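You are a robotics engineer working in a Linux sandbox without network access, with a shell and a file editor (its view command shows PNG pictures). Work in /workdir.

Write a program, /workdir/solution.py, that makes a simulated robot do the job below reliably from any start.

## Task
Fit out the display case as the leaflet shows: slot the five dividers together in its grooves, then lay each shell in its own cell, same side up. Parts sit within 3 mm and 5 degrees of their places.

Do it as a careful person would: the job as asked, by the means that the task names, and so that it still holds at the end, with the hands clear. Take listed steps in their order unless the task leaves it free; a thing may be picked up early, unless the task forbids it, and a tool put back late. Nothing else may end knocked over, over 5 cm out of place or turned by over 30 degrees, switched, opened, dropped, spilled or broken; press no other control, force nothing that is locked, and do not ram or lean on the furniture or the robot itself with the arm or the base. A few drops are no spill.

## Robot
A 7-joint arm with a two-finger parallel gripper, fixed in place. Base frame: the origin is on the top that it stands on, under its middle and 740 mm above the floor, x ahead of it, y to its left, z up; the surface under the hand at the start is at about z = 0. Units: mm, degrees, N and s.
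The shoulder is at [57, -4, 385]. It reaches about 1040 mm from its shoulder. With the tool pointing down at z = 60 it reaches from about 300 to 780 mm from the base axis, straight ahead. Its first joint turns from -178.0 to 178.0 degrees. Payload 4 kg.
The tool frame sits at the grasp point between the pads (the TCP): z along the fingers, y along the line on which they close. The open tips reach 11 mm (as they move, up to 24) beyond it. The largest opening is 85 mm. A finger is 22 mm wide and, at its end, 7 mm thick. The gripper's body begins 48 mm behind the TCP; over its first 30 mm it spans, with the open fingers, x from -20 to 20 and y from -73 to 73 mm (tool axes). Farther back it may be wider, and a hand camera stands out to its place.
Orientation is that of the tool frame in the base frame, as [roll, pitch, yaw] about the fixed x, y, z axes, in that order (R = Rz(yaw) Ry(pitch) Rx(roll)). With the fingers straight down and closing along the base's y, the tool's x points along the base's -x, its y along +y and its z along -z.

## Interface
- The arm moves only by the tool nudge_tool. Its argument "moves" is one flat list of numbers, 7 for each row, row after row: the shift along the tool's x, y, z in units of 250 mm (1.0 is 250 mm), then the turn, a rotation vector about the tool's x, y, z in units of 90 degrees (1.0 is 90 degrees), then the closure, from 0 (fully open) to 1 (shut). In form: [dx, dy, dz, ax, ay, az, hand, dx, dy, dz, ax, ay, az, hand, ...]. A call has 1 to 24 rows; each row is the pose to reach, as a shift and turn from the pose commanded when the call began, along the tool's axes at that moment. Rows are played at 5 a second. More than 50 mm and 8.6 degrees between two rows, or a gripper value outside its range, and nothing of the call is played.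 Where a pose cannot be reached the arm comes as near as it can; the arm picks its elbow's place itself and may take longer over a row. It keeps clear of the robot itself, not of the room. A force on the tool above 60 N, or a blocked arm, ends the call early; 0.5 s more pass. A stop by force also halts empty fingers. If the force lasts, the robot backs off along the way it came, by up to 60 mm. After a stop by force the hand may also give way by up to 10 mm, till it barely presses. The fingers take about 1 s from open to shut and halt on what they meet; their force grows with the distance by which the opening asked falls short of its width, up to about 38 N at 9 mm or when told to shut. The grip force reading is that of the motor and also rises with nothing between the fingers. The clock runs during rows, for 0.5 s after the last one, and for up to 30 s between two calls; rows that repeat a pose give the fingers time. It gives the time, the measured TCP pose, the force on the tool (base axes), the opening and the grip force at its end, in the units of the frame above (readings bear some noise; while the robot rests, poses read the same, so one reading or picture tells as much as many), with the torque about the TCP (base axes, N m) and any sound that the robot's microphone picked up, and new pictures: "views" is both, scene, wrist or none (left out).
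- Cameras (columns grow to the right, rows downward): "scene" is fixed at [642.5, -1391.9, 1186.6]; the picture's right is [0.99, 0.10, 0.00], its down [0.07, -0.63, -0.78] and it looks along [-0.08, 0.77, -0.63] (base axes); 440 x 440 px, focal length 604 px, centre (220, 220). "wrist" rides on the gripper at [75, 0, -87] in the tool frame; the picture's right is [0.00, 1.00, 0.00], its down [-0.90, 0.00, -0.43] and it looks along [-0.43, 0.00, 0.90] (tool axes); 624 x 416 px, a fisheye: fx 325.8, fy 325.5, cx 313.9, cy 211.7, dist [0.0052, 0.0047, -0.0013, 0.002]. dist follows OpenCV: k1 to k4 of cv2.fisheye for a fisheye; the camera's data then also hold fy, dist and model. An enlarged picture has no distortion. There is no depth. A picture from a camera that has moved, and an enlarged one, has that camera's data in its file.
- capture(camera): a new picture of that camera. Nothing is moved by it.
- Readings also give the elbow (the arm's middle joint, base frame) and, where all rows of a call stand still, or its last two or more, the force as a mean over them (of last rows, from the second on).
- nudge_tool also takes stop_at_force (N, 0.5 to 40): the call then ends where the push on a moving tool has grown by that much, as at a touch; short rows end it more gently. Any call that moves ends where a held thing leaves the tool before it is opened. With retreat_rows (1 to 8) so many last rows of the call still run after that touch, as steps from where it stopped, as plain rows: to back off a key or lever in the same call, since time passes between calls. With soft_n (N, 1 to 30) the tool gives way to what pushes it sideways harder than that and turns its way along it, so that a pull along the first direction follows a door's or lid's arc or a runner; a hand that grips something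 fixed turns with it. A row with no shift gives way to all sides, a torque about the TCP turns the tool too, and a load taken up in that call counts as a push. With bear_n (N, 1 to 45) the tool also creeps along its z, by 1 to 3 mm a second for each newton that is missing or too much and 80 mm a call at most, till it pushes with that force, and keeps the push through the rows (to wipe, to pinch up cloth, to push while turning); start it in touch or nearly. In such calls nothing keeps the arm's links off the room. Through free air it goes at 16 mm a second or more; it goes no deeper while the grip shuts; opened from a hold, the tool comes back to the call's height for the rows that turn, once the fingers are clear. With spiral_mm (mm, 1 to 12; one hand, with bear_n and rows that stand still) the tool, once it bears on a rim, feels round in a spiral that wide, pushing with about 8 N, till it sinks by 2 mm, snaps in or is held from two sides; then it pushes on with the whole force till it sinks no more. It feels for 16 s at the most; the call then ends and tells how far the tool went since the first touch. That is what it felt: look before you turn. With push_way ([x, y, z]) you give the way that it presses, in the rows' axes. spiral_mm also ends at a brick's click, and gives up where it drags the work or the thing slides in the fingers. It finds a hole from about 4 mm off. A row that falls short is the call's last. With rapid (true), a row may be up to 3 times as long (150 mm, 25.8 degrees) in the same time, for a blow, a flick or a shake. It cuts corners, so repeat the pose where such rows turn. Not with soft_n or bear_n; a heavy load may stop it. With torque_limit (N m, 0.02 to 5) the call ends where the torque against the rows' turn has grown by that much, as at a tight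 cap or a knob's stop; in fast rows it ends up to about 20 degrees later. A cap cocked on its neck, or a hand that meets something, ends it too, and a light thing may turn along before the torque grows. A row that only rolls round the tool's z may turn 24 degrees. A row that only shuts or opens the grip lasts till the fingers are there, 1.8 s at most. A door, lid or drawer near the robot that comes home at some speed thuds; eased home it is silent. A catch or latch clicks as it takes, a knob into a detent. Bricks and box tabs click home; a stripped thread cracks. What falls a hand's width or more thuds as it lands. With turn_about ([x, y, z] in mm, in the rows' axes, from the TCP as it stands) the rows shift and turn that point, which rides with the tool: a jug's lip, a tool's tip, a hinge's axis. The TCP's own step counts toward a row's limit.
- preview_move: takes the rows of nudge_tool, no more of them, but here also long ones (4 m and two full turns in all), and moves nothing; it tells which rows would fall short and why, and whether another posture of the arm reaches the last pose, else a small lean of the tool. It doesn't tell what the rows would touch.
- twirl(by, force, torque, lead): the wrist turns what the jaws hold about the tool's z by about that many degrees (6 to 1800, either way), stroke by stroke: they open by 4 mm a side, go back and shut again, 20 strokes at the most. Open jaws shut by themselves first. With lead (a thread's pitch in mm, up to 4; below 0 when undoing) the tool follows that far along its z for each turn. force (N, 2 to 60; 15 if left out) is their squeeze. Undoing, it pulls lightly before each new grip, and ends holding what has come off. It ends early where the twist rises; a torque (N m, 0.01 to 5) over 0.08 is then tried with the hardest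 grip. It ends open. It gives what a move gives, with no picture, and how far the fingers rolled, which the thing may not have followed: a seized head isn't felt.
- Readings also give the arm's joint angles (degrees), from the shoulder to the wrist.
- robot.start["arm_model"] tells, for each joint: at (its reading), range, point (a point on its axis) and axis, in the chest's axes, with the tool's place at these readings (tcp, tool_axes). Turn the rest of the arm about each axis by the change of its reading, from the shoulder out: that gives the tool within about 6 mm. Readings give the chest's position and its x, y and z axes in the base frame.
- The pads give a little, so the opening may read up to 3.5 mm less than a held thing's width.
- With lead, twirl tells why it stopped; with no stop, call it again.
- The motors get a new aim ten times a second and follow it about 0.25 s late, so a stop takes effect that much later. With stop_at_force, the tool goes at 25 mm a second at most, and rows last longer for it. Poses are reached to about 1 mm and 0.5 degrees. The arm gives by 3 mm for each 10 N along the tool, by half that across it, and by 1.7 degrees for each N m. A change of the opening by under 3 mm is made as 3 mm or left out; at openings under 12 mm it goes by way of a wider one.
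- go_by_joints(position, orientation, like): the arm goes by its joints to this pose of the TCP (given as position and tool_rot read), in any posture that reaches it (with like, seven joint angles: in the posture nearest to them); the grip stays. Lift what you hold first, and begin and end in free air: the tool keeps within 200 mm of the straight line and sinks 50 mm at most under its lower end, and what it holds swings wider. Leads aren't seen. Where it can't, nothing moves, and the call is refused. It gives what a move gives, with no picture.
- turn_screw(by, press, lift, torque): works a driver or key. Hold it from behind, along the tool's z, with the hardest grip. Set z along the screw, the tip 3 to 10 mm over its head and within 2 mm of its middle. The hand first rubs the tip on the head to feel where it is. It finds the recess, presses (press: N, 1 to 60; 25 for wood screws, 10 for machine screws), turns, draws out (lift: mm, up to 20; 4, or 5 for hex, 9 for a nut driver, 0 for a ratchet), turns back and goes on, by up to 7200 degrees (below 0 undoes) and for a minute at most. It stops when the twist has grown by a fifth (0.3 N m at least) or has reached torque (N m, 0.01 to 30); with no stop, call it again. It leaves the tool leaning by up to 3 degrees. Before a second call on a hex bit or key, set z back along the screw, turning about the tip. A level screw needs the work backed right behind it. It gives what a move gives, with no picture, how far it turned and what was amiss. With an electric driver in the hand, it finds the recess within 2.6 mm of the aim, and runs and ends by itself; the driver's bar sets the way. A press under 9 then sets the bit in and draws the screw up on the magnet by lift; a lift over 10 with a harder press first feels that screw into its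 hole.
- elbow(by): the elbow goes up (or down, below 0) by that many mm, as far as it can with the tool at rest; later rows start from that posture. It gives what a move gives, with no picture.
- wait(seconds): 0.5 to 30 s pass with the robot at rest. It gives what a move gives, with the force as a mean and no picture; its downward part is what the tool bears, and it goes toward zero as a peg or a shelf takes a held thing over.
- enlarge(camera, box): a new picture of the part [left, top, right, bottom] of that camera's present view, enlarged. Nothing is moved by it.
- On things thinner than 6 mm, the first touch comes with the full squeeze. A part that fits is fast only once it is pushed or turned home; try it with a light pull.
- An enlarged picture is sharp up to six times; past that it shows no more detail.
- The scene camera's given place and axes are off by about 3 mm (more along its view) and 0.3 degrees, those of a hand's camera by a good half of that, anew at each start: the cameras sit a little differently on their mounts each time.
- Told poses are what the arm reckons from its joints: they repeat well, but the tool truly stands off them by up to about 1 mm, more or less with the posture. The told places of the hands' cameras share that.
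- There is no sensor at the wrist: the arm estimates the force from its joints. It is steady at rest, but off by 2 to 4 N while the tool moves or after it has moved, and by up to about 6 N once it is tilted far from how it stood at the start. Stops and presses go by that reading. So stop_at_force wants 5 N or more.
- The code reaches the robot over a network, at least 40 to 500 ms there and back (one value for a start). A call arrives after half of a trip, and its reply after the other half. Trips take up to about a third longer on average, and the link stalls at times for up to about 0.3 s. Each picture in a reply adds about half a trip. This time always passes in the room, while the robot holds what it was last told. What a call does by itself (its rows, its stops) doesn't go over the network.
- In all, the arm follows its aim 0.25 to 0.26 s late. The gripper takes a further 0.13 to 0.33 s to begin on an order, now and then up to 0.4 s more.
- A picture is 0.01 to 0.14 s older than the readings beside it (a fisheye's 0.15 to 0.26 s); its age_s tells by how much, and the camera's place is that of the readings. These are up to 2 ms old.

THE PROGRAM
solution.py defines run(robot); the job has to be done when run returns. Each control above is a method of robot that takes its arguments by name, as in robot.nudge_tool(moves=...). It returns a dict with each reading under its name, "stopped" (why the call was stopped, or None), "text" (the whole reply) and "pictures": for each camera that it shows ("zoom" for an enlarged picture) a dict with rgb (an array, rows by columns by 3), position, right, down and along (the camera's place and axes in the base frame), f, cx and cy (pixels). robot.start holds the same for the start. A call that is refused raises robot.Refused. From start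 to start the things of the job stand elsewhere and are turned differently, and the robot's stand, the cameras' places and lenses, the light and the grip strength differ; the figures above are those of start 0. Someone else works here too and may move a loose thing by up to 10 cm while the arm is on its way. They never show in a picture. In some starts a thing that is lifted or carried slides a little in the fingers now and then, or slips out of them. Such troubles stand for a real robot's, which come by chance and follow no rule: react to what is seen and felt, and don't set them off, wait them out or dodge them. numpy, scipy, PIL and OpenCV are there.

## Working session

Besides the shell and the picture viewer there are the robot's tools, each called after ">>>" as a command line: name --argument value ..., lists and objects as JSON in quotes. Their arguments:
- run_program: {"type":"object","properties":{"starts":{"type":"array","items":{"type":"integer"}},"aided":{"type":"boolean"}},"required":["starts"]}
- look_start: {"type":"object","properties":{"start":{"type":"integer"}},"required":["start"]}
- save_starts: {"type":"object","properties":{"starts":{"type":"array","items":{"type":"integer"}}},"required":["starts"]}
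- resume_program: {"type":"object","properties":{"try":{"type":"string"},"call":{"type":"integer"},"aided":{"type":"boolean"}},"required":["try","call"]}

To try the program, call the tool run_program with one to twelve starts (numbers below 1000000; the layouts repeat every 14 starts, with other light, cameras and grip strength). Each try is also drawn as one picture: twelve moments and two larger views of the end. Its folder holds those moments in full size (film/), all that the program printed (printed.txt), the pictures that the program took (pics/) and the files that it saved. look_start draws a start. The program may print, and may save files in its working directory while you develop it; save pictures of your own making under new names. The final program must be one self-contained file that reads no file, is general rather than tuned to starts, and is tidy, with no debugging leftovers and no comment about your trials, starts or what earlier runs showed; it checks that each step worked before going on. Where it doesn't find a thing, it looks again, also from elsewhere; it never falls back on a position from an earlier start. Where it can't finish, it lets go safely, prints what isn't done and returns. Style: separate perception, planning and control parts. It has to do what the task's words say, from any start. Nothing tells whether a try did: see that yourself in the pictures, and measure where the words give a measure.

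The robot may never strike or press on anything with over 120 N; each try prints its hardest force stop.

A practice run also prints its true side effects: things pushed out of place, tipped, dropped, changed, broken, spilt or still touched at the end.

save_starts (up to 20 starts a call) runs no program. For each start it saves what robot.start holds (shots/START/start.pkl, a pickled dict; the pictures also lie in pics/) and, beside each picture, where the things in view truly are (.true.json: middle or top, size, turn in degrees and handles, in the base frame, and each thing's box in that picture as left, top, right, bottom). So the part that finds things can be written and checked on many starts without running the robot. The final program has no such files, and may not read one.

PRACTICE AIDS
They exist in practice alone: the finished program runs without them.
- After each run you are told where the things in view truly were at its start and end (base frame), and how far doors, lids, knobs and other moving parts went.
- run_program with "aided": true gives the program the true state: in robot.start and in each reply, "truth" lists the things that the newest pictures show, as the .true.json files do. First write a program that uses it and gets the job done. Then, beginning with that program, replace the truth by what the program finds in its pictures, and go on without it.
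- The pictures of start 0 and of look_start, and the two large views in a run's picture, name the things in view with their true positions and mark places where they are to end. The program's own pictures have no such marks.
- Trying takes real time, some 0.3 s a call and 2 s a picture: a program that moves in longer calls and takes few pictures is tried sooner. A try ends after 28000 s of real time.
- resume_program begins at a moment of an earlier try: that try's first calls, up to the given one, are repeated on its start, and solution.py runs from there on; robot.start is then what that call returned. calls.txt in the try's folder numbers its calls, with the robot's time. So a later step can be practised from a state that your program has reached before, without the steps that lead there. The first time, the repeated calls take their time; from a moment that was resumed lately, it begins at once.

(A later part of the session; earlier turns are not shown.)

```bash
cd /workdir; cat src/10_head.py src/11_blocks.py; cut -c1-200 src/12_shells.py; cat src/20_view.py
```

```text
"""Fits out the shell display case: two long dividers, three short ones, then twelve shells.

Units are mm, degrees and N. A hand's "heading" is the compass direction of its -x axis (the
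hand camera rides on the opposite side); "lean" tips the wrist toward the heading.
"""
import copy
from contextlib import suppress
from dataclasses import dataclass
from functools import cached_property
from itertools import islice, product

import cv2
import numpy as np
from scipy.ndimage import gaussian_filter1d
from scipy.optimize import differential_evolution
from scipy.spatial import cKDTree
from scipy.spatial.transform import Rotation

# ---------------------------------------------------------------------------------------------
# The parts and the leaflet's plan
# ---------------------------------------------------------------------------------------------

FLOOR = 8.0  # inside the case, the rack and the tray

# Case frame: origin in the middle of the inside, u along the long walls, v away from the knob.
CASE_INSIDE = (119.9, 89.3)
CASE_OUTSIDE = (131.4, 100.9)
CASE_RIM = 25.7
FRONT_PANEL = (135.5, -112.4, 39.2)  # half its length, v of its face, its top
CELL_PITCH = 61.0

DIVIDER_THICKNESS = 5.0
DIVIDER_HEIGHT = 22.0
LONG, SHORT = 247.0, 186.0
DIVIDER_TOP = FLOOR + DIVIDER_HEIGHT

# The rack and the tray are shallow boards with a rim; the rack holds each divider in two clips.
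RACK_SIZE = (270.5, 219.5)
RACK_SLOTS = ((-80.0, SHORT), (-40.0, LONG), (0.0, SHORT), (40.0, LONG), (80.0, SHORT))
CLIP_SIZE, CLIP_PLACE = (30.0, 5.0, 8.0), (75.0, 5.4)
TRAY_SIZE = (207.0, 268.0)
RIM_WIDTH, RIM_TOP = 4.0, 12.0
LEAFLET_LEAN = 28.0

# The hand, in tool axes.
CAMERA_OFFSET = np.array([75.0, 0.0, -87.0])
CAMERA_PITCH = 25.5
FULL_OPENING = 85.2
PAD_WIDTH = 22.0
# A finger's pad, its backing and its knuckle: distance from the tip, half width and thickness.
FINGER_PARTS = ((-1.0, PAD_WIDTH / 2, 7.5), (6.5, 7.0, 13.3), (38.0, 14.0, 30.0))

PLATE_CORNER, PLATE_TOP = np.array([120.0, 220.0]), 97.0  # the robot's mounting plate, which may overhang the rack


# ---------------------------------------------------------------------------------------------
# Geometry
# ---------------------------------------------------------------------------------------------

UP = np.array([0.0, 0.0, 1.0])


def wrap(angle, period=360.0):
    return (angle + period / 2) % period - period / 2


def turn(axis, angle):
    return Rotation.from_euler(axis, angle, degrees=True).as_matrix()


def direction(angle):
    return np.array([np.cos(np.radians(angle)), np.sin(np.radians(angle)), 0.0])


def bearing(vector):
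    return float(np.degrees(np.arctan2(vector[1], vector[0])))


def segment(start, end):
    """Points from `start` to `end`, about a millimetre apart."""
    return np.linspace(start, end, int(np.linalg.norm(np.subtract(end, start))) + 2)


def tip_depth(opening):
    """How far the fingertips reach beyond the TCP at this opening."""
    return np.sqrt(57.13 ** 2 - (opening / 2 - 4.93) ** 2) - 32.04


class Pose:
    """A rigid frame: `at` is its origin and the columns of `axes` are its axes."""

    def __init__(self, at, axes=np.eye(3)):
        self.at = np.array(at, float)
        self.axes = np.array(axes, float)

    @staticmethod
    def flat(x, y, yaw, z=0.0):
        return Pose([x, y, z], turn("z", yaw))

    @staticmethod
    def hand(at, heading, lean=0.0):
        return Pose(at, turn("z", heading) @ turn("y", lean) @ np.diag([-1.0, 1.0, -1.0]))

    @property
    def yaw(self):
        return bearing(self.axes[:, 0])

    @property
    def heading(self):
        return bearing(self.axes[:, 1]) - 90.0

    @property
    def lean(self):
        return float(np.degrees(np.arcsin(self.axes[2, 0])))

    def __mul__(self, other):
        return Pose(self.world(other.at), self.axes @ other.axes)

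    def inverse(self):
        return Pose(-self.at @ self.axes, self.axes.T)

    def world(self, points):
        return np.asarray(points, float) @ self.axes.T + self.at

    def local(self, points):
        return (np.asarray(points, float) - self.at) @ self.axes

    def shifted(self, shift):
        return Pose(self.at + shift, self.axes)

    def raised(self, height):
        return self.shifted(height * UP)

    def swung(self, angle, pivot):
        """This frame turned about the vertical through `pivot`."""
        spin = turn("z", angle)
        return Pose(spin @ (self.at - pivot) + pivot, spin @ self.axes)


WORLD = Pose(np.zeros(3))

# ---------------------------------------------------------------------------------------------
# The dividers, and the things on the table as blocks
# ---------------------------------------------------------------------------------------------

@dataclass(frozen=True)
class Block:
    """A box whose frame lies in the middle of its top, with x along it. `pale` blocks are of the dividers' wood."""
    frame: Pose
    size: tuple
    pale: bool = True

    @property
    def corners(self):
        return self.frame.world(np.array(list(product((-0.5, 0.5), (-0.5, 0.5), (-1.0, 0.0)))) * self.size)

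    @property
    def top(self):
        """Points along both edges and the middle of the top."""
        lines = [segment(*np.array([[-0.5, y, 0.0], [0.5, y, 0.0]]) * self.size) for y in (-0.5, 0.0, 0.5)]
        return self.frame.world(np.vstack(lines))


@dataclass(frozen=True)
class Divider:
    """A divider's slot in the rack and its seat in the case. Its own frame is that of its block."""
    name: str
    length: float
    slot: Pose
    seat: Pose

    def block(self, frame):
        return Block(frame, (self.length, DIVIDER_THICKNESS, DIVIDER_HEIGHT))

    @property
    def notches(self):
        """Middles of the notches: a long divider has them in its upper half, a short one in its lower."""
        steps, depth = ((-1.0, 0.0, 1.0), 0.25) if self.length == LONG else ((-0.5, 0.5), 0.75)
        return np.array([[step * CELL_PITCH, 0.0, -depth * DIVIDER_HEIGHT] for step in steps])

    @property
    def hover(self):
        """Height above the seat at which it just clears the walls, and the long dividers if it is short."""
        return (CASE_RIM if self.length == LONG else DIVIDER_TOP) - FLOOR + 3.0


MIDDLE = Pose([0.0, 0.0, -DIVIDER_HEIGHT / 2])
END_FOR_END = Pose.flat(0.0, 0.0, 180.0)


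def rolled(frame, angle):
    """A divider's frame after it has rolled about its centre line."""
    return frame * MIDDLE * Pose(np.zeros(3), turn("x", angle)) * MIDDLE.inverse()


def is_upright(frame):
    return abs(frame.axes[2, 1]) < np.sqrt(0.5)


def standing(u, v, yaw=0.0):
    return Pose.flat(u, v, yaw, DIVIDER_TOP)


DIVIDERS = (
    Divider("back long divider", LONG, standing(0.0, 40.0), standing(0.0, CELL_PITCH / 2)),
    Divider("front long divider", LONG, standing(0.0, -40.0), standing(0.0, -CELL_PITCH / 2)),
    Divider("left short divider", SHORT, standing(0.0, 80.0), standing(-CELL_PITCH, 0.0, 90.0)),
    Divider("middle short divider", SHORT, standing(0.0, 0.0), standing(0.0, 0.0, 90.0)),
    Divider("right short divider", SHORT, standing(0.0, -80.0), standing(CELL_PITCH, 0.0, 90.0)))


def walls(frame, outside, width, top, pale):
    """Four blocks that bound a rectangle with the half sizes `outside`."""
    sides = ((0.0, *outside), (180.0, *outside), (90.0, *outside[::-1]), (-90.0, *outside[::-1]))
    return [Block(frame * Pose.flat(0.0, 0.0, yaw) * Pose([0.0, out - width / 2, top]), (2 * half, width, top), pale)
            for yaw, half, out in sides]


def fixed_blocks(case, rack, tray):
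    """The case with its panel and knob, the rack's clips and the two rims."""
    half, face, top = FRONT_PANEL
    back = -CASE_OUTSIDE[1]
    blocks = walls(case, CASE_OUTSIDE, CASE_OUTSIDE[0] - CASE_INSIDE[0], CASE_RIM, False)
    blocks += [Block(case * Pose([0.0, (face + back) / 2, top]), (2 * half, back - face, top), False),
               Block(case * Pose.flat(0.0, face - 11.0, 90.0, 28.0), (22.0, 14.0, 14.0))]
    blocks += [Block(rack * Pose([i * CLIP_PLACE[0], slot + j * CLIP_PLACE[1], FLOOR + CLIP_SIZE[2]]), CLIP_SIZE)
               for (slot, _), i, j in product(RACK_SLOTS, (-1, 1), (-1, 1))]
    for frame, size in ((rack, RACK_SIZE), (tray, TRAY_SIZE)):
        blocks += walls(frame, np.divide(size, 2), RIM_WIDTH, RIM_TOP, True)
    return blocks




# ---------------------------------------------------------------------------------------------
# The shells as the leaflet shows them
# ---------------------------------------------------------------------------------------------

@dataclass(frozen=True)
class Shell:
    """A shell's frame lies level at half its height; in its cell, that frame is square with the case.

    `tones` are against those of the felt. `grip` is the direction in which the jaws hold it steadily.
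    `period` is the turn after which it looks the same. `radii` is its outline in tenths of a mm.
    """
    name: str
    column: int
    row: int
    height: float
    tones: tuple
    grip: float
    period: float
    radii: str

    @property
    def cell(self):
        return Pose([CELL_PITCH * (self.column - 1.5), CELL_PITCH * (1 - self.row), self.level])

    @property
    def level(self):
        return FLOOR + self.height / 2

    @cached_property
    def outline(self):
        """Evenly spaced points of the outline and their outward normals."""
        radii = np.array(self.radii.split(), float) / 10.0
        angles = np.linspace(0.0, 2 * np.pi, len(radii), endpoint=False)
        corners = radii * np.exp(1j * angles)
        run = np.cumsum(np.abs(corners - np.roll(corners, 1)))
        points = np.interp(np.linspace(0.0, run[-1], 180, endpoint=False), run, corners, period=run[-1])
        normals = -1j * (np.roll(points, -1) - np.roll(points, 1))
        return [np.column_stack([c.real, c.imag, np.zeros(len(c))]) for c in (points, normals / np.abs(normals))]


SHELLS = (
    Shell("red scallop", 0, 0, 16.0, (0.9, -0.07, 0.2), 56.0, 360.0, """
        172 177 170 160 154 154 159 165 166 162 154 147 142 142 146 153 159 162 160 155 148 145 147 153 163 171 170
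        163 157 155 161 167 168 160 149 145 143 144 144 143 139 135 130 126 125 128 128 129 131 132 133 134 135 137
        139 142 145 149 154 156 156 157 154 155 153 149 147 144 141 139 135 129 130 131 132 135 137 138 138 138 139
        139 142 150 158 162 161 157 157 162"""),
    Shell("white cockle", 1, 0, 22.0, (0.16, 0.05, 0.95), 145.0, 360.0, """
        143 150 151 145 142 147 152 149 141 140 146 150 146 138 138 145 149 146 138 137 145 150 146 139 139 147 149
        143 138 141 146 143 137 135 137 140 137 133 130 131 133 133 131 128 128 130 132 133 132 132 134 136 138 140
        142 143 145 147 148 149 149 149 149 148 147 145 144 142 140 139 138 137 136 134 133 133 135 136 134 133 133
        136 140 140 137 137 142 147 146 141"""),
    Shell("blue mussel", 2, 0, 17.0, (-0.06, 0.47, 0.1), 152.0, 360.0, """
        121 126 132 139 145 152 160 167 174 180 185 190 194 196 198 199 199 198 195 192 187 181 175 167 158 149 142
        135 129 123 117 113 109 106 103 100 98 96 95 93 93 92 92 92 93 94 96 98 101 104 107 112 117 124 132 141 151
        163 177 190 197 193 182 168 156 145 136 128 122 116 111 108 104 102 99 98 96 95 95 95 95 95 96 98 100 103
        105 109 112 117"""),
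    Shell("yellow clam", 3, 0, 17.0, (0.28, -0.63, 0.7), 58.0, 360.0, """
        168 163 161 155 152 149 144 141 140 136 133 133 132 129 128 130 131 130 130 132 135 136 137 142 145 147 152
        155 158 164 166 170 170 172 170 169 166 163 159 156 153 147 147 143 138 137 135 133 131 130 129 128 128 127
        127 127 127 127 128 128 127 127 126 126 126 126 126 126 127 127 128 129 130 132 134 137 140 142 146 150 153
        158 161 165 169 170 172 172 171 169"""),
    Shell("orange whelk", 0, 1, 20.0, (0.65, -0.63, 0.2), 125.0, 360.0, """
        126 134 142 149 161 174 182 190 197 201 205 204 202 196 185 162 153 147 147 145 139 138 138 136 134 130 127
        125 125 122 121 118 116 113 112 110 108 106 105 103 102 101 99 97 96 94 91 90 92 98 105 111 116 121 124 127
        141 155 173 192 184 161 139 130 116 102 99 96 93 90 87 84 80 77 74 71 68 68 67 68 71 76 82 86 91 96 103 108
        114 121"""),
    Shell("violet snail", 1, 1, 22.0, (0.38, 0.51, 0.5), 91.0, 360.0, """
        154 155 155 155 154 152 150 148 145 142 137 132 128 122 116 111 104 98 94 92 92 92 92 93 95 96 99 102 104
        107 111 115 119 122 126 129 131 134 135 137 139 139 140 140 139 138 136 132 129 124 118 118 120 120 119 121
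        123 125 124 118 114 110 105 104 104 102 101 98 96 97 100 105 109 111 115 120 123 126 130 133 136 139 142 143
        146 148 149 151 152 151"""),
    Shell("cream turret", 2, 1, 17.0, (0.33, -0.23, 0.5), 137.0, 360.0, """
        78 81 84 88 116 136 154 169 183 195 204 210 211 208 198 184 176 172 170 165 161 158 151 144 136 129 122 116
        108 101 93 85 77 68 64 63 63 64 64 65 66 67 68 70 70 71 72 72 72 72 74 83 93 102 109 114 135 149 179 205 202
        195 164 134 124 109 92 88 84 80 76 72 68 64 60 56 55 54 55 57 58 60 61 63 65 67 69 71 73 76"""),
    Shell("black periwinkle", 3, 1, 20.0, (0.15, 0.12, -0.15), 95.0, 360.0, """
        129 128 127 127 127 125 124 123 121 119 117 112 103 101 99 96 96 95 92 88 78 76 77 78 77 77 81 83 86 89 94
        98 102 106 109 118 122 125 129 132 135 137 138 139 139 140 140 140 137 132 131 128 122 117 113 113 111 110
        111 110 111 113 113 115 118 117 116 116 120 127 128 129 129 129 130 130 129 129 129 129 128 128 129 129 128
        128 129 129 128 128"""),
    Shell("green urchin", 0, 2, 20.0, (-0.09, -0.32, 0.3), 132.0, 72.0, """
        151 150 148 147 146 146 145 145 146 146 147 147 148 149 149 149 148 147 146 145 144 143 142 142 142 142 142
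        143 144 144 145 146 146 146 146 146 145 144 143 143 142 142 142 142 143 144 145 146 147 148 149 149 149 149
        148 148 147 147 146 146 146 146 147 148 149 150 151 152 153 153 153 153 152 151 150 149 149 148 148 148 149
        150 150 151 152 152 153 153 152 152"""),
    Shell("tiger cowrie", 1, 2, 20.0, (0.49, -0.35, 0.25), 150.0, 360.0, """
        136 139 143 146 150 155 159 163 166 170 173 175 177 178 179 179 178 177 175 171 168 165 161 157 153 149 145
        141 137 133 130 127 125 123 120 119 117 116 116 115 116 116 117 117 119 121 123 125 128 131 135 139 143 149
        154 160 165 170 173 176 177 177 175 171 166 162 156 151 146 142 138 134 131 128 126 124 122 120 120 119 119
        119 120 121 122 123 125 127 130 133"""),
    Shell("pink conch", 2, 2, 22.0, (0.5, 0.1, 0.8), 137.0, 360.0, """
        143 146 151 156 162 167 173 180 185 190 194 194 191 184 172 158 141 131 121 114 114 117 118 118 116 113 111
        109 109 110 111 113 113 114 115 116 117 119 121 123 126 128 132 136 140 145 150 157 163 170 178 185 193 198
        202 200 199 195 194 194 191 188 191 192 191 185 182 177 173 168 162 157 153 148 144 140 138 135 133 131 130
        129 129 130 130 131 132 134 137 140"""),
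    Shell("teal turban", 3, 2, 22.0, (-0.42, 0.06, 0.25), 108.0, 360.0, """
        157 160 163 165 166 167 167 165 164 161 158 153 149 143 136 130 121 115 113 110 110 111 111 111 113 115 117
        120 123 125 128 130 132 131 134 134 135 135 134 133 133 130 128 125 122 117 112 108 108 113 115 116 116 116
        120 127 130 137 145 145 132 124 114 110 103 94 92 93 92 90 88 87 86 84 81 80 81 86 90 94 100 105 115 122 127
        133 139 143 149 153"""),
)

# ---------------------------------------------------------------------------------------------
# Perception: pictures
# ---------------------------------------------------------------------------------------------

class View:
    """A picture with its camera. `hand` and `opening` tell where the fingers hide things."""

    def __init__(self, picture, hand=None, opening=FULL_OPENING):
        self.rgb = np.asarray(picture["rgb"], np.float32)
        self.focal = np.array([picture["f"], picture.get("fy", picture["f"])], float)
        self.centre = np.array([picture["cx"], picture["cy"]], float)
        self.fisheye = np.array(picture["dist"], float) if picture.get("model") == "fisheye" else None
        axes = np.array([picture[name] for name in ("right", "down", "along")], float).T
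        self.told = Pose(picture["position"], Rotation.from_matrix(axes).as_matrix())
        self.camera = self.told
        self.hand = hand
        self.opening = opening

    def remounted(self, mount):
        """The same picture, with its camera shifted and tilted by the six numbers of `mount`."""
        view = copy.copy(self)
        view.camera = self.told * Pose(mount[:3], Rotation.from_rotvec(mount[3:], degrees=True).as_matrix())
        return view

    def pixels(self, points):
        local = self.camera.local(points)
        if self.fisheye is None:
            plane = local[..., :2] / np.maximum(local[..., 2:], 1e-3)
        else:
            radius = np.linalg.norm(local[..., :2], axis=-1, keepdims=True) + 1e-9
            angle = np.arctan2(radius, local[..., 2:])
            plane = local[..., :2] / radius * angle * np.polyval([*self.fisheye[::-1], 1.0], angle ** 2)
        return plane * self.focal + self.centre

    def sample(self, points):
        """Colours seen toward a two-dimensional array of points."""
        pixels = np.clip(self.pixels(points), -9.0, 9999.0).astype(np.float32)
        return cv2.remap(self.rgb, pixels[..., 0], pixels[..., 1], cv2.INTER_CUBIC,
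                         borderMode=cv2.BORDER_REPLICATE).clip(0.0, 255.0)

    def sees(self, points, held=False):
        """Which points lie inside the picture and are not hidden by the hand."""
        pixels = self.pixels(points)
        inside = np.all((pixels > 2) & (pixels < np.array(self.rgb.shape[1::-1]) - 3), axis=-1)
        if self.hand is None:
            return inside
        rays = self.hand.local(points) - CAMERA_OFFSET
        tip, half = tip_depth(self.opening), self.opening / 2
        for x in (12.0, 0.0, -12.0):
            crossing = CAMERA_OFFSET + rays * ((x - CAMERA_OFFSET[0]) / np.minimum(rays[..., :1], -1e-3))
            side, depth = np.abs(crossing[..., 1]), crossing[..., 2]
            outer = half + np.where(depth > tip - 32.0, 18.0, 75.0)
            inside &= ~(((depth < tip + 4.0) & (side > half - 2.5) & (side < outer)) | (depth < -38.0))
        if held:
            inside &= np.abs(rays[..., 1]) > 0.07 * np.linalg.norm(rays, axis=-1)
        return inside

    def footprint(self, points):
        """Size of one pixel at these points."""
        return np.linalg.norm(np.asarray(points) - self.camera.at, axis=-1) / self.focal[0]

    def plan(self, frame, half_size, pitch):
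        """The picture redrawn on the plane of `frame`, rows along its v: points, colours, validity."""
        steps = [np.arange(-round(half / pitch), round(half / pitch) + 1) * pitch for half in half_size]
        u, v = np.meshgrid(*steps)
        points = frame.world(np.dstack([u, v, np.zeros_like(u)]))
        return points, self.sample(points), self.sees(points)


def tones(rgb):
    """Redness, blueness and brightness on a log scale, where a change of light is an offset."""
    logs = np.log(np.asarray(rgb, np.float32) + 8.0)
    return np.stack([logs[..., 0] - logs[..., 1], logs[..., 2] - logs[..., 1], logs.mean(-1)], -1)


def exposed(tone, gain):
    """The tones that a colour shows once it is brighter by `gain`, where a channel may be cut off."""
    red, blue, light = tone
    logs = np.array([red, 0.0, blue]) + light + gain - (red + blue) / 3
    return tones(np.minimum(np.exp(logs) - 8.0, 255.0))


def likeness(picture, tone, spread):
    return np.exp(-0.5 * np.sum(((picture - tone) / spread) ** 2, axis=-1))
```

```bash
cd /workdir; cat src/50_arm.py src/60_bench.py src/90_run.py; cat dev/sdrop.py dev/jrep.sh dev/rep.sh
```

```text
# ---------------------------------------------------------------------------------------------
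# Control: the arm
# ---------------------------------------------------------------------------------------------

ROWS_PER_CALL = 24
ROW_TURN = 8.0


class Failure(Exception):
    """A step did not work out."""


def between(start, goal, swing, stride):
    """Poses from `start` to `goal`, a row apart; the hand turns about the vertical by `swing`."""
    rest = Rotation.from_matrix(turn("z", -swing) @ goal.axes @ start.axes.T).as_rotvec(degrees=True)
    shift = goal.at - start.at
    count = max(1, int(np.ceil(max(np.linalg.norm(shift) / stride, np.hypot(swing, np.linalg.norm(rest)) / ROW_TURN))))
    return [Pose(start.at + t * shift,
                 turn("z", t * swing) @ Rotation.from_rotvec(t * rest, degrees=True).as_matrix() @ start.axes)
            for t in np.arange(1, count + 1) / count]


class Arm:
    """Moves the hand through poses and takes pictures. `aim` is the commanded pose, `pose` the measured.

    `cramped` tells that the arm has fallen short of a pose in its present posture.
    """

    def __init__(self, robot):
        self.robot = robot
        self.mount, self.cramped = np.zeros(6), False
        self._read(robot.start)
        self.aim = self.pose
        self.closure = float(np.clip(1.0 - self.opening / FULL_OPENING, 0.0, 1.0))

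    def _read(self, reply):
        self.pose = Pose(reply["position"], turn("xyz", reply["tool_rot"]))
        self.opening = reply["gripper_width"]
        self.force = np.array(reply["wrist_force"], float)
        self.joints = np.array(reply["joint angles"], float)

    @property
    def is_holding(self):
        return self.opening > FULL_OPENING * (1.0 - self.closure) + 2.5

    def _rows(self, poses):
        rows = []
        for pose in poses:
            step = self.aim.inverse() * pose
            rows += [*step.at / 250.0, *Rotation.from_matrix(step.axes).as_rotvec(degrees=True) / 90.0, self.closure]
        return [float(number) for number in rows]

    def follow(self, poses, **options):
        """Plays the poses as rows; False if a touch or the arm's reach ended them early."""
        for first in range(0, len(poses), ROWS_PER_CALL):
            part = poses[first:first + ROWS_PER_CALL]
            reply = self.robot.nudge_tool(moves=self._rows(part), views="none", **options)
            self._read(reply)
            fell_short = "out of reach" in reply["text"]
            if reply["stopped"] or fell_short:
                print('  STOP', (reply['stopped'] or 'REACH')[:110], self.pose.at, part[-1].at.round(1), self.joints)  #D
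                self.aim, self.cramped = self.pose, self.cramped or fell_short
                return False
            self.aim = part[-1]
        return True

    def line(self, goal, stride=45.0, **options):
        return self.follow(between(self.aim, goal, wrap(goal.heading - self.aim.heading), stride), **options)

    def route(self, goals, stride=45.0):
        """Poses through the goals. Wide turns are made upright, the way that keeps the last joint in range."""
        poses, last = [], self.aim
        wrist = self.joints[6] + self.joints[4] * np.cos(np.radians(self.joints[5]))
        for goal in goals:
            wrist -= wrap(bearing(goal.at - FIRST_JOINT_AXIS) - bearing(last.at - FIRST_JOINT_AXIS))
            swing = wrap(goal.heading - last.heading)
            if abs(wrist + swing) > 180.0 and abs(swing) > 20.0:
                swing -= 360.0 * np.sign(wrist + swing)
            if abs(swing) > 100.0:
                first, second = (Pose.hand(last.at + t * (goal.at - last.at), last.heading + t * swing)
                                 for t in (0.2, 0.8))
                poses += between(last, first, 0.2 * swing, stride) + between(first, second, 0.6 * swing, stride)
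                poses += between(second, goal, 0.2 * swing, stride)
            else:
                poses += between(last, goal, swing, stride)
            last, wrist = goal, wrist + swing
        return poses

    def can_reach(self, goals):
        poses = self.route(goals)
        every = int(np.ceil(len(poses) / ROWS_PER_CALL))
        try:
            reply = self.robot.preview_move(moves=self._rows(poses[::-1][::every][::-1]))
        except self.robot.Refused:
            return False
        return "every row is in reach" in reply["text"]

    def travel(self, goals, stride=45.0):
        """Goes through free air by way of the goals and comes to rest."""
        if not self.follow(self.route(goals, stride) + goals[-1:]):
            raise Failure("the arm stopped on its way")
        if np.linalg.norm(self.pose.at - self.aim.at) > 2.0:
            print('  resync', (self.pose.at - self.aim.at).round(1))  #D
            self.aim = self.pose

    def venture(self, goals):
        """Travels into a tight place; False if it didn't get there and has come back the same way."""
        poses = [self.aim] + self.route(goals)
        try:
            self.travel(goals)
        except Failure:
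            passed = max(1, np.argmin([np.linalg.norm(pose.at - self.pose.at) for pose in poses]))
            self.travel(poses[:passed][::-1])
            return False
        return True

    def travel_to_first(self, goals):
        """Goes to the first of the goals that is in reach."""
        for goal in goals:
            if self.can_reach([goal]):
                return self.travel([goal])
        raise Failure("no place to look from is in reach")

    def rise_to(self, height):
        if self.aim.at[2] < height - 1.0:
            self.line(self.aim.raised(height - self.aim.at[2]), 25.0)

    def feel_to(self, goal, force=8.0, stride=8.0):
        """Goes straight to the goal, slowly; False if it met something first."""
        start, way = self.aim.at, goal.at - self.aim.at
        if self.line(goal, stride, stop_at_force=force):
            return True
        on_line = start + way * ((self.pose.at - start) @ way) / max(way @ way, 1e-6)
        if np.linalg.norm(on_line - self.pose.at) < 3.0:
            self.aim = Pose(on_line, goal.axes)
        return False

    def lower_to(self, goal, near, force=8.0, stride=8.0):
        """Feels its way down; True if it ends within `near` of the goal.

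        The force estimate wavers, so a stop higher up counts only when the next push gets no further.
        """
        last_stop = np.inf
        while not (self.feel_to(goal, force, stride) or self.pose.at[2] < goal.at[2] + near):
            if self.pose.at[2] > last_stop - 1.5:
                return False
            last_stop = self.pose.at[2]
        return True

    def touch_down(self, goal, near, gap=1.2):
        """Feels its way down, and stays `gap` above what it touches; True if it ends within `near` of the goal."""
        arrived = self.lower_to(goal, near, stride=4.0)
        if self.pose.at[2] > goal.at[2] + 0.7:
            self.line(self.aim.raised(self.pose.at[2] + gap - self.aim.at[2]))
        return arrived

    def unfold_to(self, goal):
        """Goes to a goal high in free air by the joints, into a posture with the elbow up; False if there is no way."""
        like = [bearing(goal.at - FIRST_JOINT_AXIS), 25.0, 0.0, 95.0, 0.0, 60.0, float(last_joint(goal))]
        orientation = Rotation.from_matrix(goal.axes).as_euler("xyz", degrees=True)
        try:
            self._read(self.robot.go_by_joints(position=goal.at.tolist(), orientation=orientation.tolist(), like=like))
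        except self.robot.Refused:
            return False
        self.aim = goal if np.linalg.norm(self.pose.at - goal.at) < 2.0 else self.pose
        self.cramped = False
        return True

    def raise_elbow(self):
        with suppress(self.robot.Refused):
            self._read(self.robot.elbow(by=150.0))

    def open_to(self, opening):
        self.closure = float(np.clip(1.0 - opening / FULL_OPENING, 0.0, 1.0))
        self.follow([self.aim] * 3)

    def look(self):
        reply = self.robot.capture(camera="wrist")
        return View(reply["pictures"]["wrist"], self.pose, self.opening).remounted(self.mount)

    def look_closer(self, view, point, radius):
        """An enlarged picture of what lies within `radius` of `point` in the present view."""
        middle, half = view.pixels(point), radius / view.footprint(point)
        size = np.array(view.rgb.shape[1::-1])
        box = np.concatenate([np.clip(middle - half, 0, size - 20), np.clip(middle + half, 20, size)])
        reply = self.robot.enlarge(camera="wrist", box=[int(side) for side in box])
        return View(reply["pictures"]["zoom"], self.pose, self.opening).remounted(self.mount)

    def look_from_room(self):
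        return View(self.robot.capture(camera="scene")["pictures"]["scene"])



# ---------------------------------------------------------------------------------------------
# Control: keeping track of the case, the rack and the tray
# ---------------------------------------------------------------------------------------------

CLEAR_HEIGHT = 100.0
HUB_HEIGHT = 150.0
TURNING_HEIGHT = 220.0  # for turning with a divider in the hand
PARKING_HEIGHT = 320.0
OVERVIEW_HEIGHT = 470.0

# Heading against the case, lean and height of the hand.
CALIBRATION_VIEWS = ((90.0, 0.0, 170.0), (180.0, 0.0, 150.0), (-90.0, 0.0, 170.0), (-45.0, 25.0, 130.0))


class Bench:
    """Knows where the big things stand, and looks for them again when a picture disagrees."""

    def __init__(self, arm):
        self.arm = arm
        self.case = self.rack = self.tray = self.leaflet = self.felt = None
        self.racked, self.seated = set(DIVIDERS), set()

    def blocks(self):
        return (fixed_blocks(self.case, self.rack, self.tray)
                + [divider.block(self.rack * divider.slot) for divider in self.racked]
                + [divider.block(self.case * divider.seat) for divider in self.seated])

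    def obstacles(self):
        return np.vstack([block.top for block in self.blocks()])

    def floor_at(self, point):
        """Height of what a small thing at `point` lies on."""
        boards = ((self.case, np.multiply(CASE_OUTSIDE, 2)), (self.rack, RACK_SIZE), (self.tray, TRAY_SIZE))
        return FLOOR if any(np.all(2 * np.abs(frame.local(point)[:2]) < size) for frame, size in boards) else 0.0

    def survey(self):
        self.arm.rise_to(360.0)
        self.arm.open_to(FULL_OPENING)
        for _ in range(4):
            try:
                self._find_case_anywhere()
                self.overview(may_reverse=True)
                return self._calibrate()
            except Failure as failure:
                print(f"survey: {failure}")
                self.arm.rise_to(360.0)
        raise Failure("the case can't be made out")

    def _find_case_anywhere(self):
        """Looks with the scene camera, then with the hand camera all round the arm's front."""
        score, case = find_fixture(self.arm.look_from_room(), CASE, [300.0, 0.0], 650.0)
        for azimuth in (0.0, 45.0, 90.0, -45.0, -90.0):
            if score > 0.5:
                break
            middle = FIRST_JOINT_AXIS + 450.0 * direction(azimuth)
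            self.arm.travel([camera_over(middle, OVERVIEW_HEIGHT + 50.0, azimuth + 180.0, 10.0)])
            score, case = find_fixture(self.arm.look(), CASE, middle, 350.0)
        if score <= 0.5:
            raise Failure("the case is nowhere to be seen")
        self.case = case

    def overview(self, may_reverse=False):
        """Finds everything anew from high above the case."""
        arm = self.arm
        arm.rise_to(CLEAR_HEIGHT)
        set_back = -40.0 if arm.opening > 70.0 else -100.0
        for aside in (0.0, -70.0, 70.0):
            hand = camera_over(self.case.world([aside, set_back, 0.0]), OVERVIEW_HEIGHT, self.case.yaw - 90.0)
            if not arm.can_reach([hand]):
                self.park()
            arm.travel([hand])
            view = arm.look()
            score, case = find_fixture(view, CASE, self.case.at, 160.0)
            case, support = fit_edges(view, case if may_reverse else self._facing_as_case(case), case_edges, 4.0)
            if score > 0.3 and support > ENOUGH_SUPPORT:
                break
            print('overview failed', score, support)  #D
        else:
            raise Failure("the case can't be made out from above")
        self.case = case
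        _, colours, valid = view.plan(case, (300.0, 300.0), 6.0)
        self.felt = felt_tones(tones(colours), valid)
        self.rack, self.tray = (self._facing_as_case(find_fixture(view, fixture, case.world([u, 0.0, 0.0]), 200.0)[1])
                                for fixture, u in ((RACK, -330.0), (TRAY, 330.0)))
        self.refit_rack(view)
        self.leaflet = find_leaflet(view, case, self.felt)
        print('overview', round(score, 2), round(support, 2), *[(*p.at[:2].round().tolist(), round(p.yaw, 1)) for p in (self.case, self.rack, self.tray, case.inverse() * self.leaflet)])  #D

    def _facing_as_case(self, frame):
        return Pose.flat(*frame.at[:2], self.case.yaw + wrap(frame.yaw - self.case.yaw, 180.0))

    def _calibrate(self):
        """Finds the hand camera's mount from four views of the case."""
        views = []
        for heading, lean, height in CALIBRATION_VIEWS:
            self.arm.travel([Pose.hand(self.case.at + height * UP, self.case.yaw + heading, lean)])
            views.append(self.arm.look())
        mount, case, support = fit_mount(views, self.case)
        if support < 0.75:
            raise Failure("the views of the case disagree")
        self.arm.mount, self.case = mount, case

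    def refit_case(self, view, doubt, held=False):
        """Brings the case's frame up to date; False if the case is not about where it was."""
        case, support = fit_edges(view, self.case, case_edges, doubt, held)
        print('   case', (self.case.inverse() * case).at[:2].round(2), round(wrap(case.yaw - self.case.yaw), 2), round(support, 2))  #D
        if support > ENOUGH_SUPPORT:
            self.case = case
        return support > ENOUGH_SUPPORT

    def case_has_stayed(self):
        """Checks the case from where the hand is; if it doesn't show well from there, from above."""
        before, hand = self.case, self.arm.aim
        if self.refit_case(self.arm.look(), 2.0):
            return True
        self.overview()
        self.arm.travel([hand.raised(TURNING_HEIGHT - hand.at[2]), hand])
        return np.max(misalignment(self.case, before, LONG)) < 4.0

    def refit_rack(self, view):
        """The same for the rack, whose rim is often partly hidden."""
        rack, support = fit_edges(view, self.rack, rack_edges, 4.0)
        print('   rack', (self.rack.inverse() * rack).at[:2].round(2), round(wrap(rack.yaw - self.rack.yaw), 2), round(support, 2))  #D
        if support > ENOUGH_SUPPORT:
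            self.rack = rack
        return support > 0.5 * ENOUGH_SUPPORT

    def look_down_at(self, point, height, lean=10.0):
        self.arm.rise_to(CLEAR_HEIGHT - 25.0)
        self.arm.travel_to_first(viewpoints(point, height, self.case, lean))
        return self.arm.look()

    def find_stray(self, divider, near):
        """Looks about `near`, then about the rack, the case and the table before it.

        Gives the divider's frame, and whether it is certain which of its edges is the top.
        """
        self.overview()
        for centre in (near, self.rack.at, self.case.at, self.case.world(REGRIP_PLACE.at)):
            wide = self._map_wood(centre, 400.0, Pose([*centre[:2], STRAY_LEVEL]), (300.0, 300.0))
            bar = find_bar(wide, divider.length, 150.0)
            print('   bar', centre.round(), bar and (bar.at.round(), round(bar.yaw)))  #D
            if bar is None:
                continue
            eyes = bar.shifted(sidestep(bar, 0.0)).world([[0.0, side, 0.0] for side in (-90.0, 0.0, 90.0)])
            maps = [self._map_wood(eye, 300.0, bar, (divider.length / 2 + 50.0, 60.0)) for eye in eyes]
            frame = fit_stray(maps, divider)
            if frame is not None:
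                return (frame, True) if is_upright(frame) else match_notches(maps, divider, frame)
        raise Failure("it is nowhere to be seen")

    def _map_wood(self, point, height, plane, half_size):
        view = self.look_down_at(point, height, CAMERA_PITCH)
        return WoodMap(view, plane, half_size, self.felt, self.leaflet, self.blocks())

    def go_to_hub(self, heading, height=HUB_HEIGHT):
        """Brings the hand upright above the case's front half, with the elbow up."""
        self.arm.rise_to(height - (HUB_HEIGHT - CLEAR_HEIGHT))
        hub = Pose.hand(self.case.world([0.0, -60.0, height]), heading)
        if self.arm.cramped or not self.arm.can_reach([hub]):
            self.park()
        self.arm.travel([hub])
        self.arm.raise_elbow()

    def park(self):
        """Brings the hand high above the case and the arm into its plainest posture."""
        arm, hand = self.arm, Pose.hand(self.case.world([0.0, -40.0, PARKING_HEIGHT]), self.case.yaw - 90.0)
        arm.rise_to(PARKING_HEIGHT)
        if not arm.unfold_to(hand):
            arm.line(Pose.hand(hand.at, arm.aim.heading))
            if not arm.unfold_to(hand):
                raise Failure("the arm can't get back above the case")
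        print('   parked', self.arm.joints)  #D

    def set_down_load(self):
        """Sets down on the table whatever is still held."""
        arm = self.arm
        if arm.is_holding and self.case is not None:
            arm.rise_to(CLEAR_HEIGHT + 10.0)
            alongside = arm.aim.swung(wrap(self.case.yaw - arm.aim.heading, 180.0), arm.aim.at)
            low = Pose(self.case.world(REGRIP_PLACE.at), alongside.axes)
            arm.follow(arm.route([low.raised(arm.aim.at[2] - low.at[2])]))
            arm.touch_down(arm.aim.raised(low.at[2] - arm.aim.at[2]), 0.0, 0.0)
            arm.open_to(arm.opening + 16.0)


# ---------------------------------------------------------------------------------------------
# The job
# ---------------------------------------------------------------------------------------------

def fit_out(bench, undone):
    """Does the job, striking each finished part from the list `undone`."""
    bench.survey()
    for divider in DIVIDERS:
        if not DividerFitter(bench, divider).fit():
            return
        undone.remove(divider.name)
    if not press_crossings(bench):
        undone.append("pressing the dividers flush")
    astray = ShellLayer(bench).lay_all()
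    for shell in set(SHELLS) - set(astray):
        undone.remove(shell.name)


def run(robot):
    bench = Bench(Arm(robot))
    undone = [part.name for part in DIVIDERS + SHELLS]
    try:
        fit_out(bench, undone)
    except (Failure, robot.Refused) as failure:
        print(f"giving up: {failure}")
    finally:
        with suppress(robot.Refused):
            bench.set_down_load()
            bench.arm.rise_to(PARKING_HEIGHT)
    print("not done: " + ", ".join(undone) if undone else "done")

import zlib
_rng = None; _armed = [None]; _todo = set()
_pick0 = ShellLayer._pick
def _pick1(self, shell, frame, grip):
    _pick0(self, shell, frame, grip)
    if shell in _todo:
        _todo.discard(shell); _armed[0] = [1, _rng.random() ** 2, shell.name]
ShellLayer._pick = _pick1
_follow0 = Arm.follow
def _follow1(self, poses, **o):
    if _armed[0] is not None:
        if _armed[0][0] > 0:
            _armed[0][0] -= 1
            return _follow0(self, poses, **o)
        r = int(_armed[0][1] * (len(poses) - 1)); name = _armed[0][2]; _armed[0] = None
        if r > 18: _follow0(self, poses[:r - 10]); poses = poses[r - 10:]; r = 10
        part = (poses + [poses[-1]] * 4)[:r + 3]; rows = np.array(self._rows(part)).reshape(-1, 7); rows[r:, 6] = max(0.0, self.closure - 0.25)
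        self.robot.nudge_tool(moves=rows.ravel().tolist(), views="none"); self.aim = part[-1]
        _follow0(self, [self.aim] * 3); print('DROP', name, 'row', r, 'of', len(poses), self.pose.at)
        return False
    return _follow0(self, poses, **o)
Arm.follow = _follow1
_insp0 = ShellLayer._inspect
def _insp1(self, shell, point):
    was = shell in self.fallen; f = _insp0(self, shell, point)
    if was:
        t = [t for n, k, r in self.arm.robot.log[-3:] if isinstance(r, dict) for t in r.get('truth', []) if shell.name.split()[1] in t['name']]
        print('SIDE', shell.name, *self._resting(shell, point), f is not None); print('TRUE', t[0]['tilt'] if t else -1)
    return f
ShellLayer._inspect = _insp1
_run1 = _run
def _run(robot):
    global _rng
    _rng = np.random.default_rng(zlib.crc32(robot.start['pictures']['scene']['rgb'].tobytes()))
    _todo.update([SHELLS[_rng.choice([0, 1, 2, 3, 8, 9])], SHELLS[_rng.choice([4, 5, 6, 7, 10, 11])]])
    _run1(robot)
#!/bin/bash
for d in /workdir/runs/$(printf %03d $1)_start${2:-*}; do echo -n "== $(basename $d): "
grep -E "DROP|TRUE|JAM|nudge|RELAY|Error|\] [a-z]+ [a-z ]+: |\] done" $d/out.txt | sed -E 's/^\[([0-9]+) [0-9]+s\] +/\1 /' | awk '{k=$0; sub(/^[0-9]+ /,"",k); if(k ~ /^TRUE/){printf "T%s ", $3} else if(k==p || (k in seen && k !~ /nudge/)) {printf "%s ", substr($NF,1,3)} else {printf "| %s | ", substr($0,1,75); seen[k]=1} if(k !~ /^TRUE/) p=k}' | cut -c1-${W:-1200}; done
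#!/bin/bash
# short report of a run
for d in /workdir/runs/$(printf %03d $1)_start${2:-*}; do echo "== $(basename $d)"
grep -E "^\[[0-9]+ [0-9]+s\] ([a-z]+ [a-z ]+: |survey|giving|not done|done|Traceback|looking|overview failed)|STOP [^s]|STOP stopped in row [0-9]+: the force on the tool p|STOP stopped in row [0-9]+: [^t]|STOP stopped in row [0-9]+: the [^f]|Error|parked" $d/out.txt | cut -c1-170 | head -${N:-14}
grep SHELL $d/out.txt | sed -E 's/.*SHELL \w+ //' | awk '{n=$1; $1=""; a[n]=a[n] $0 ";"; if(!(n in o)){o[n]=++k; r[k]=n}} END{for(i=1;i<=k;i++) printf "%s%s ", substr(r[i],1,4), a[r[i]]; print ""}' | sed -E 's/\[ ?//g; s/ ?\]//g; s/ +/ /g' | cut -c1-900
done
```

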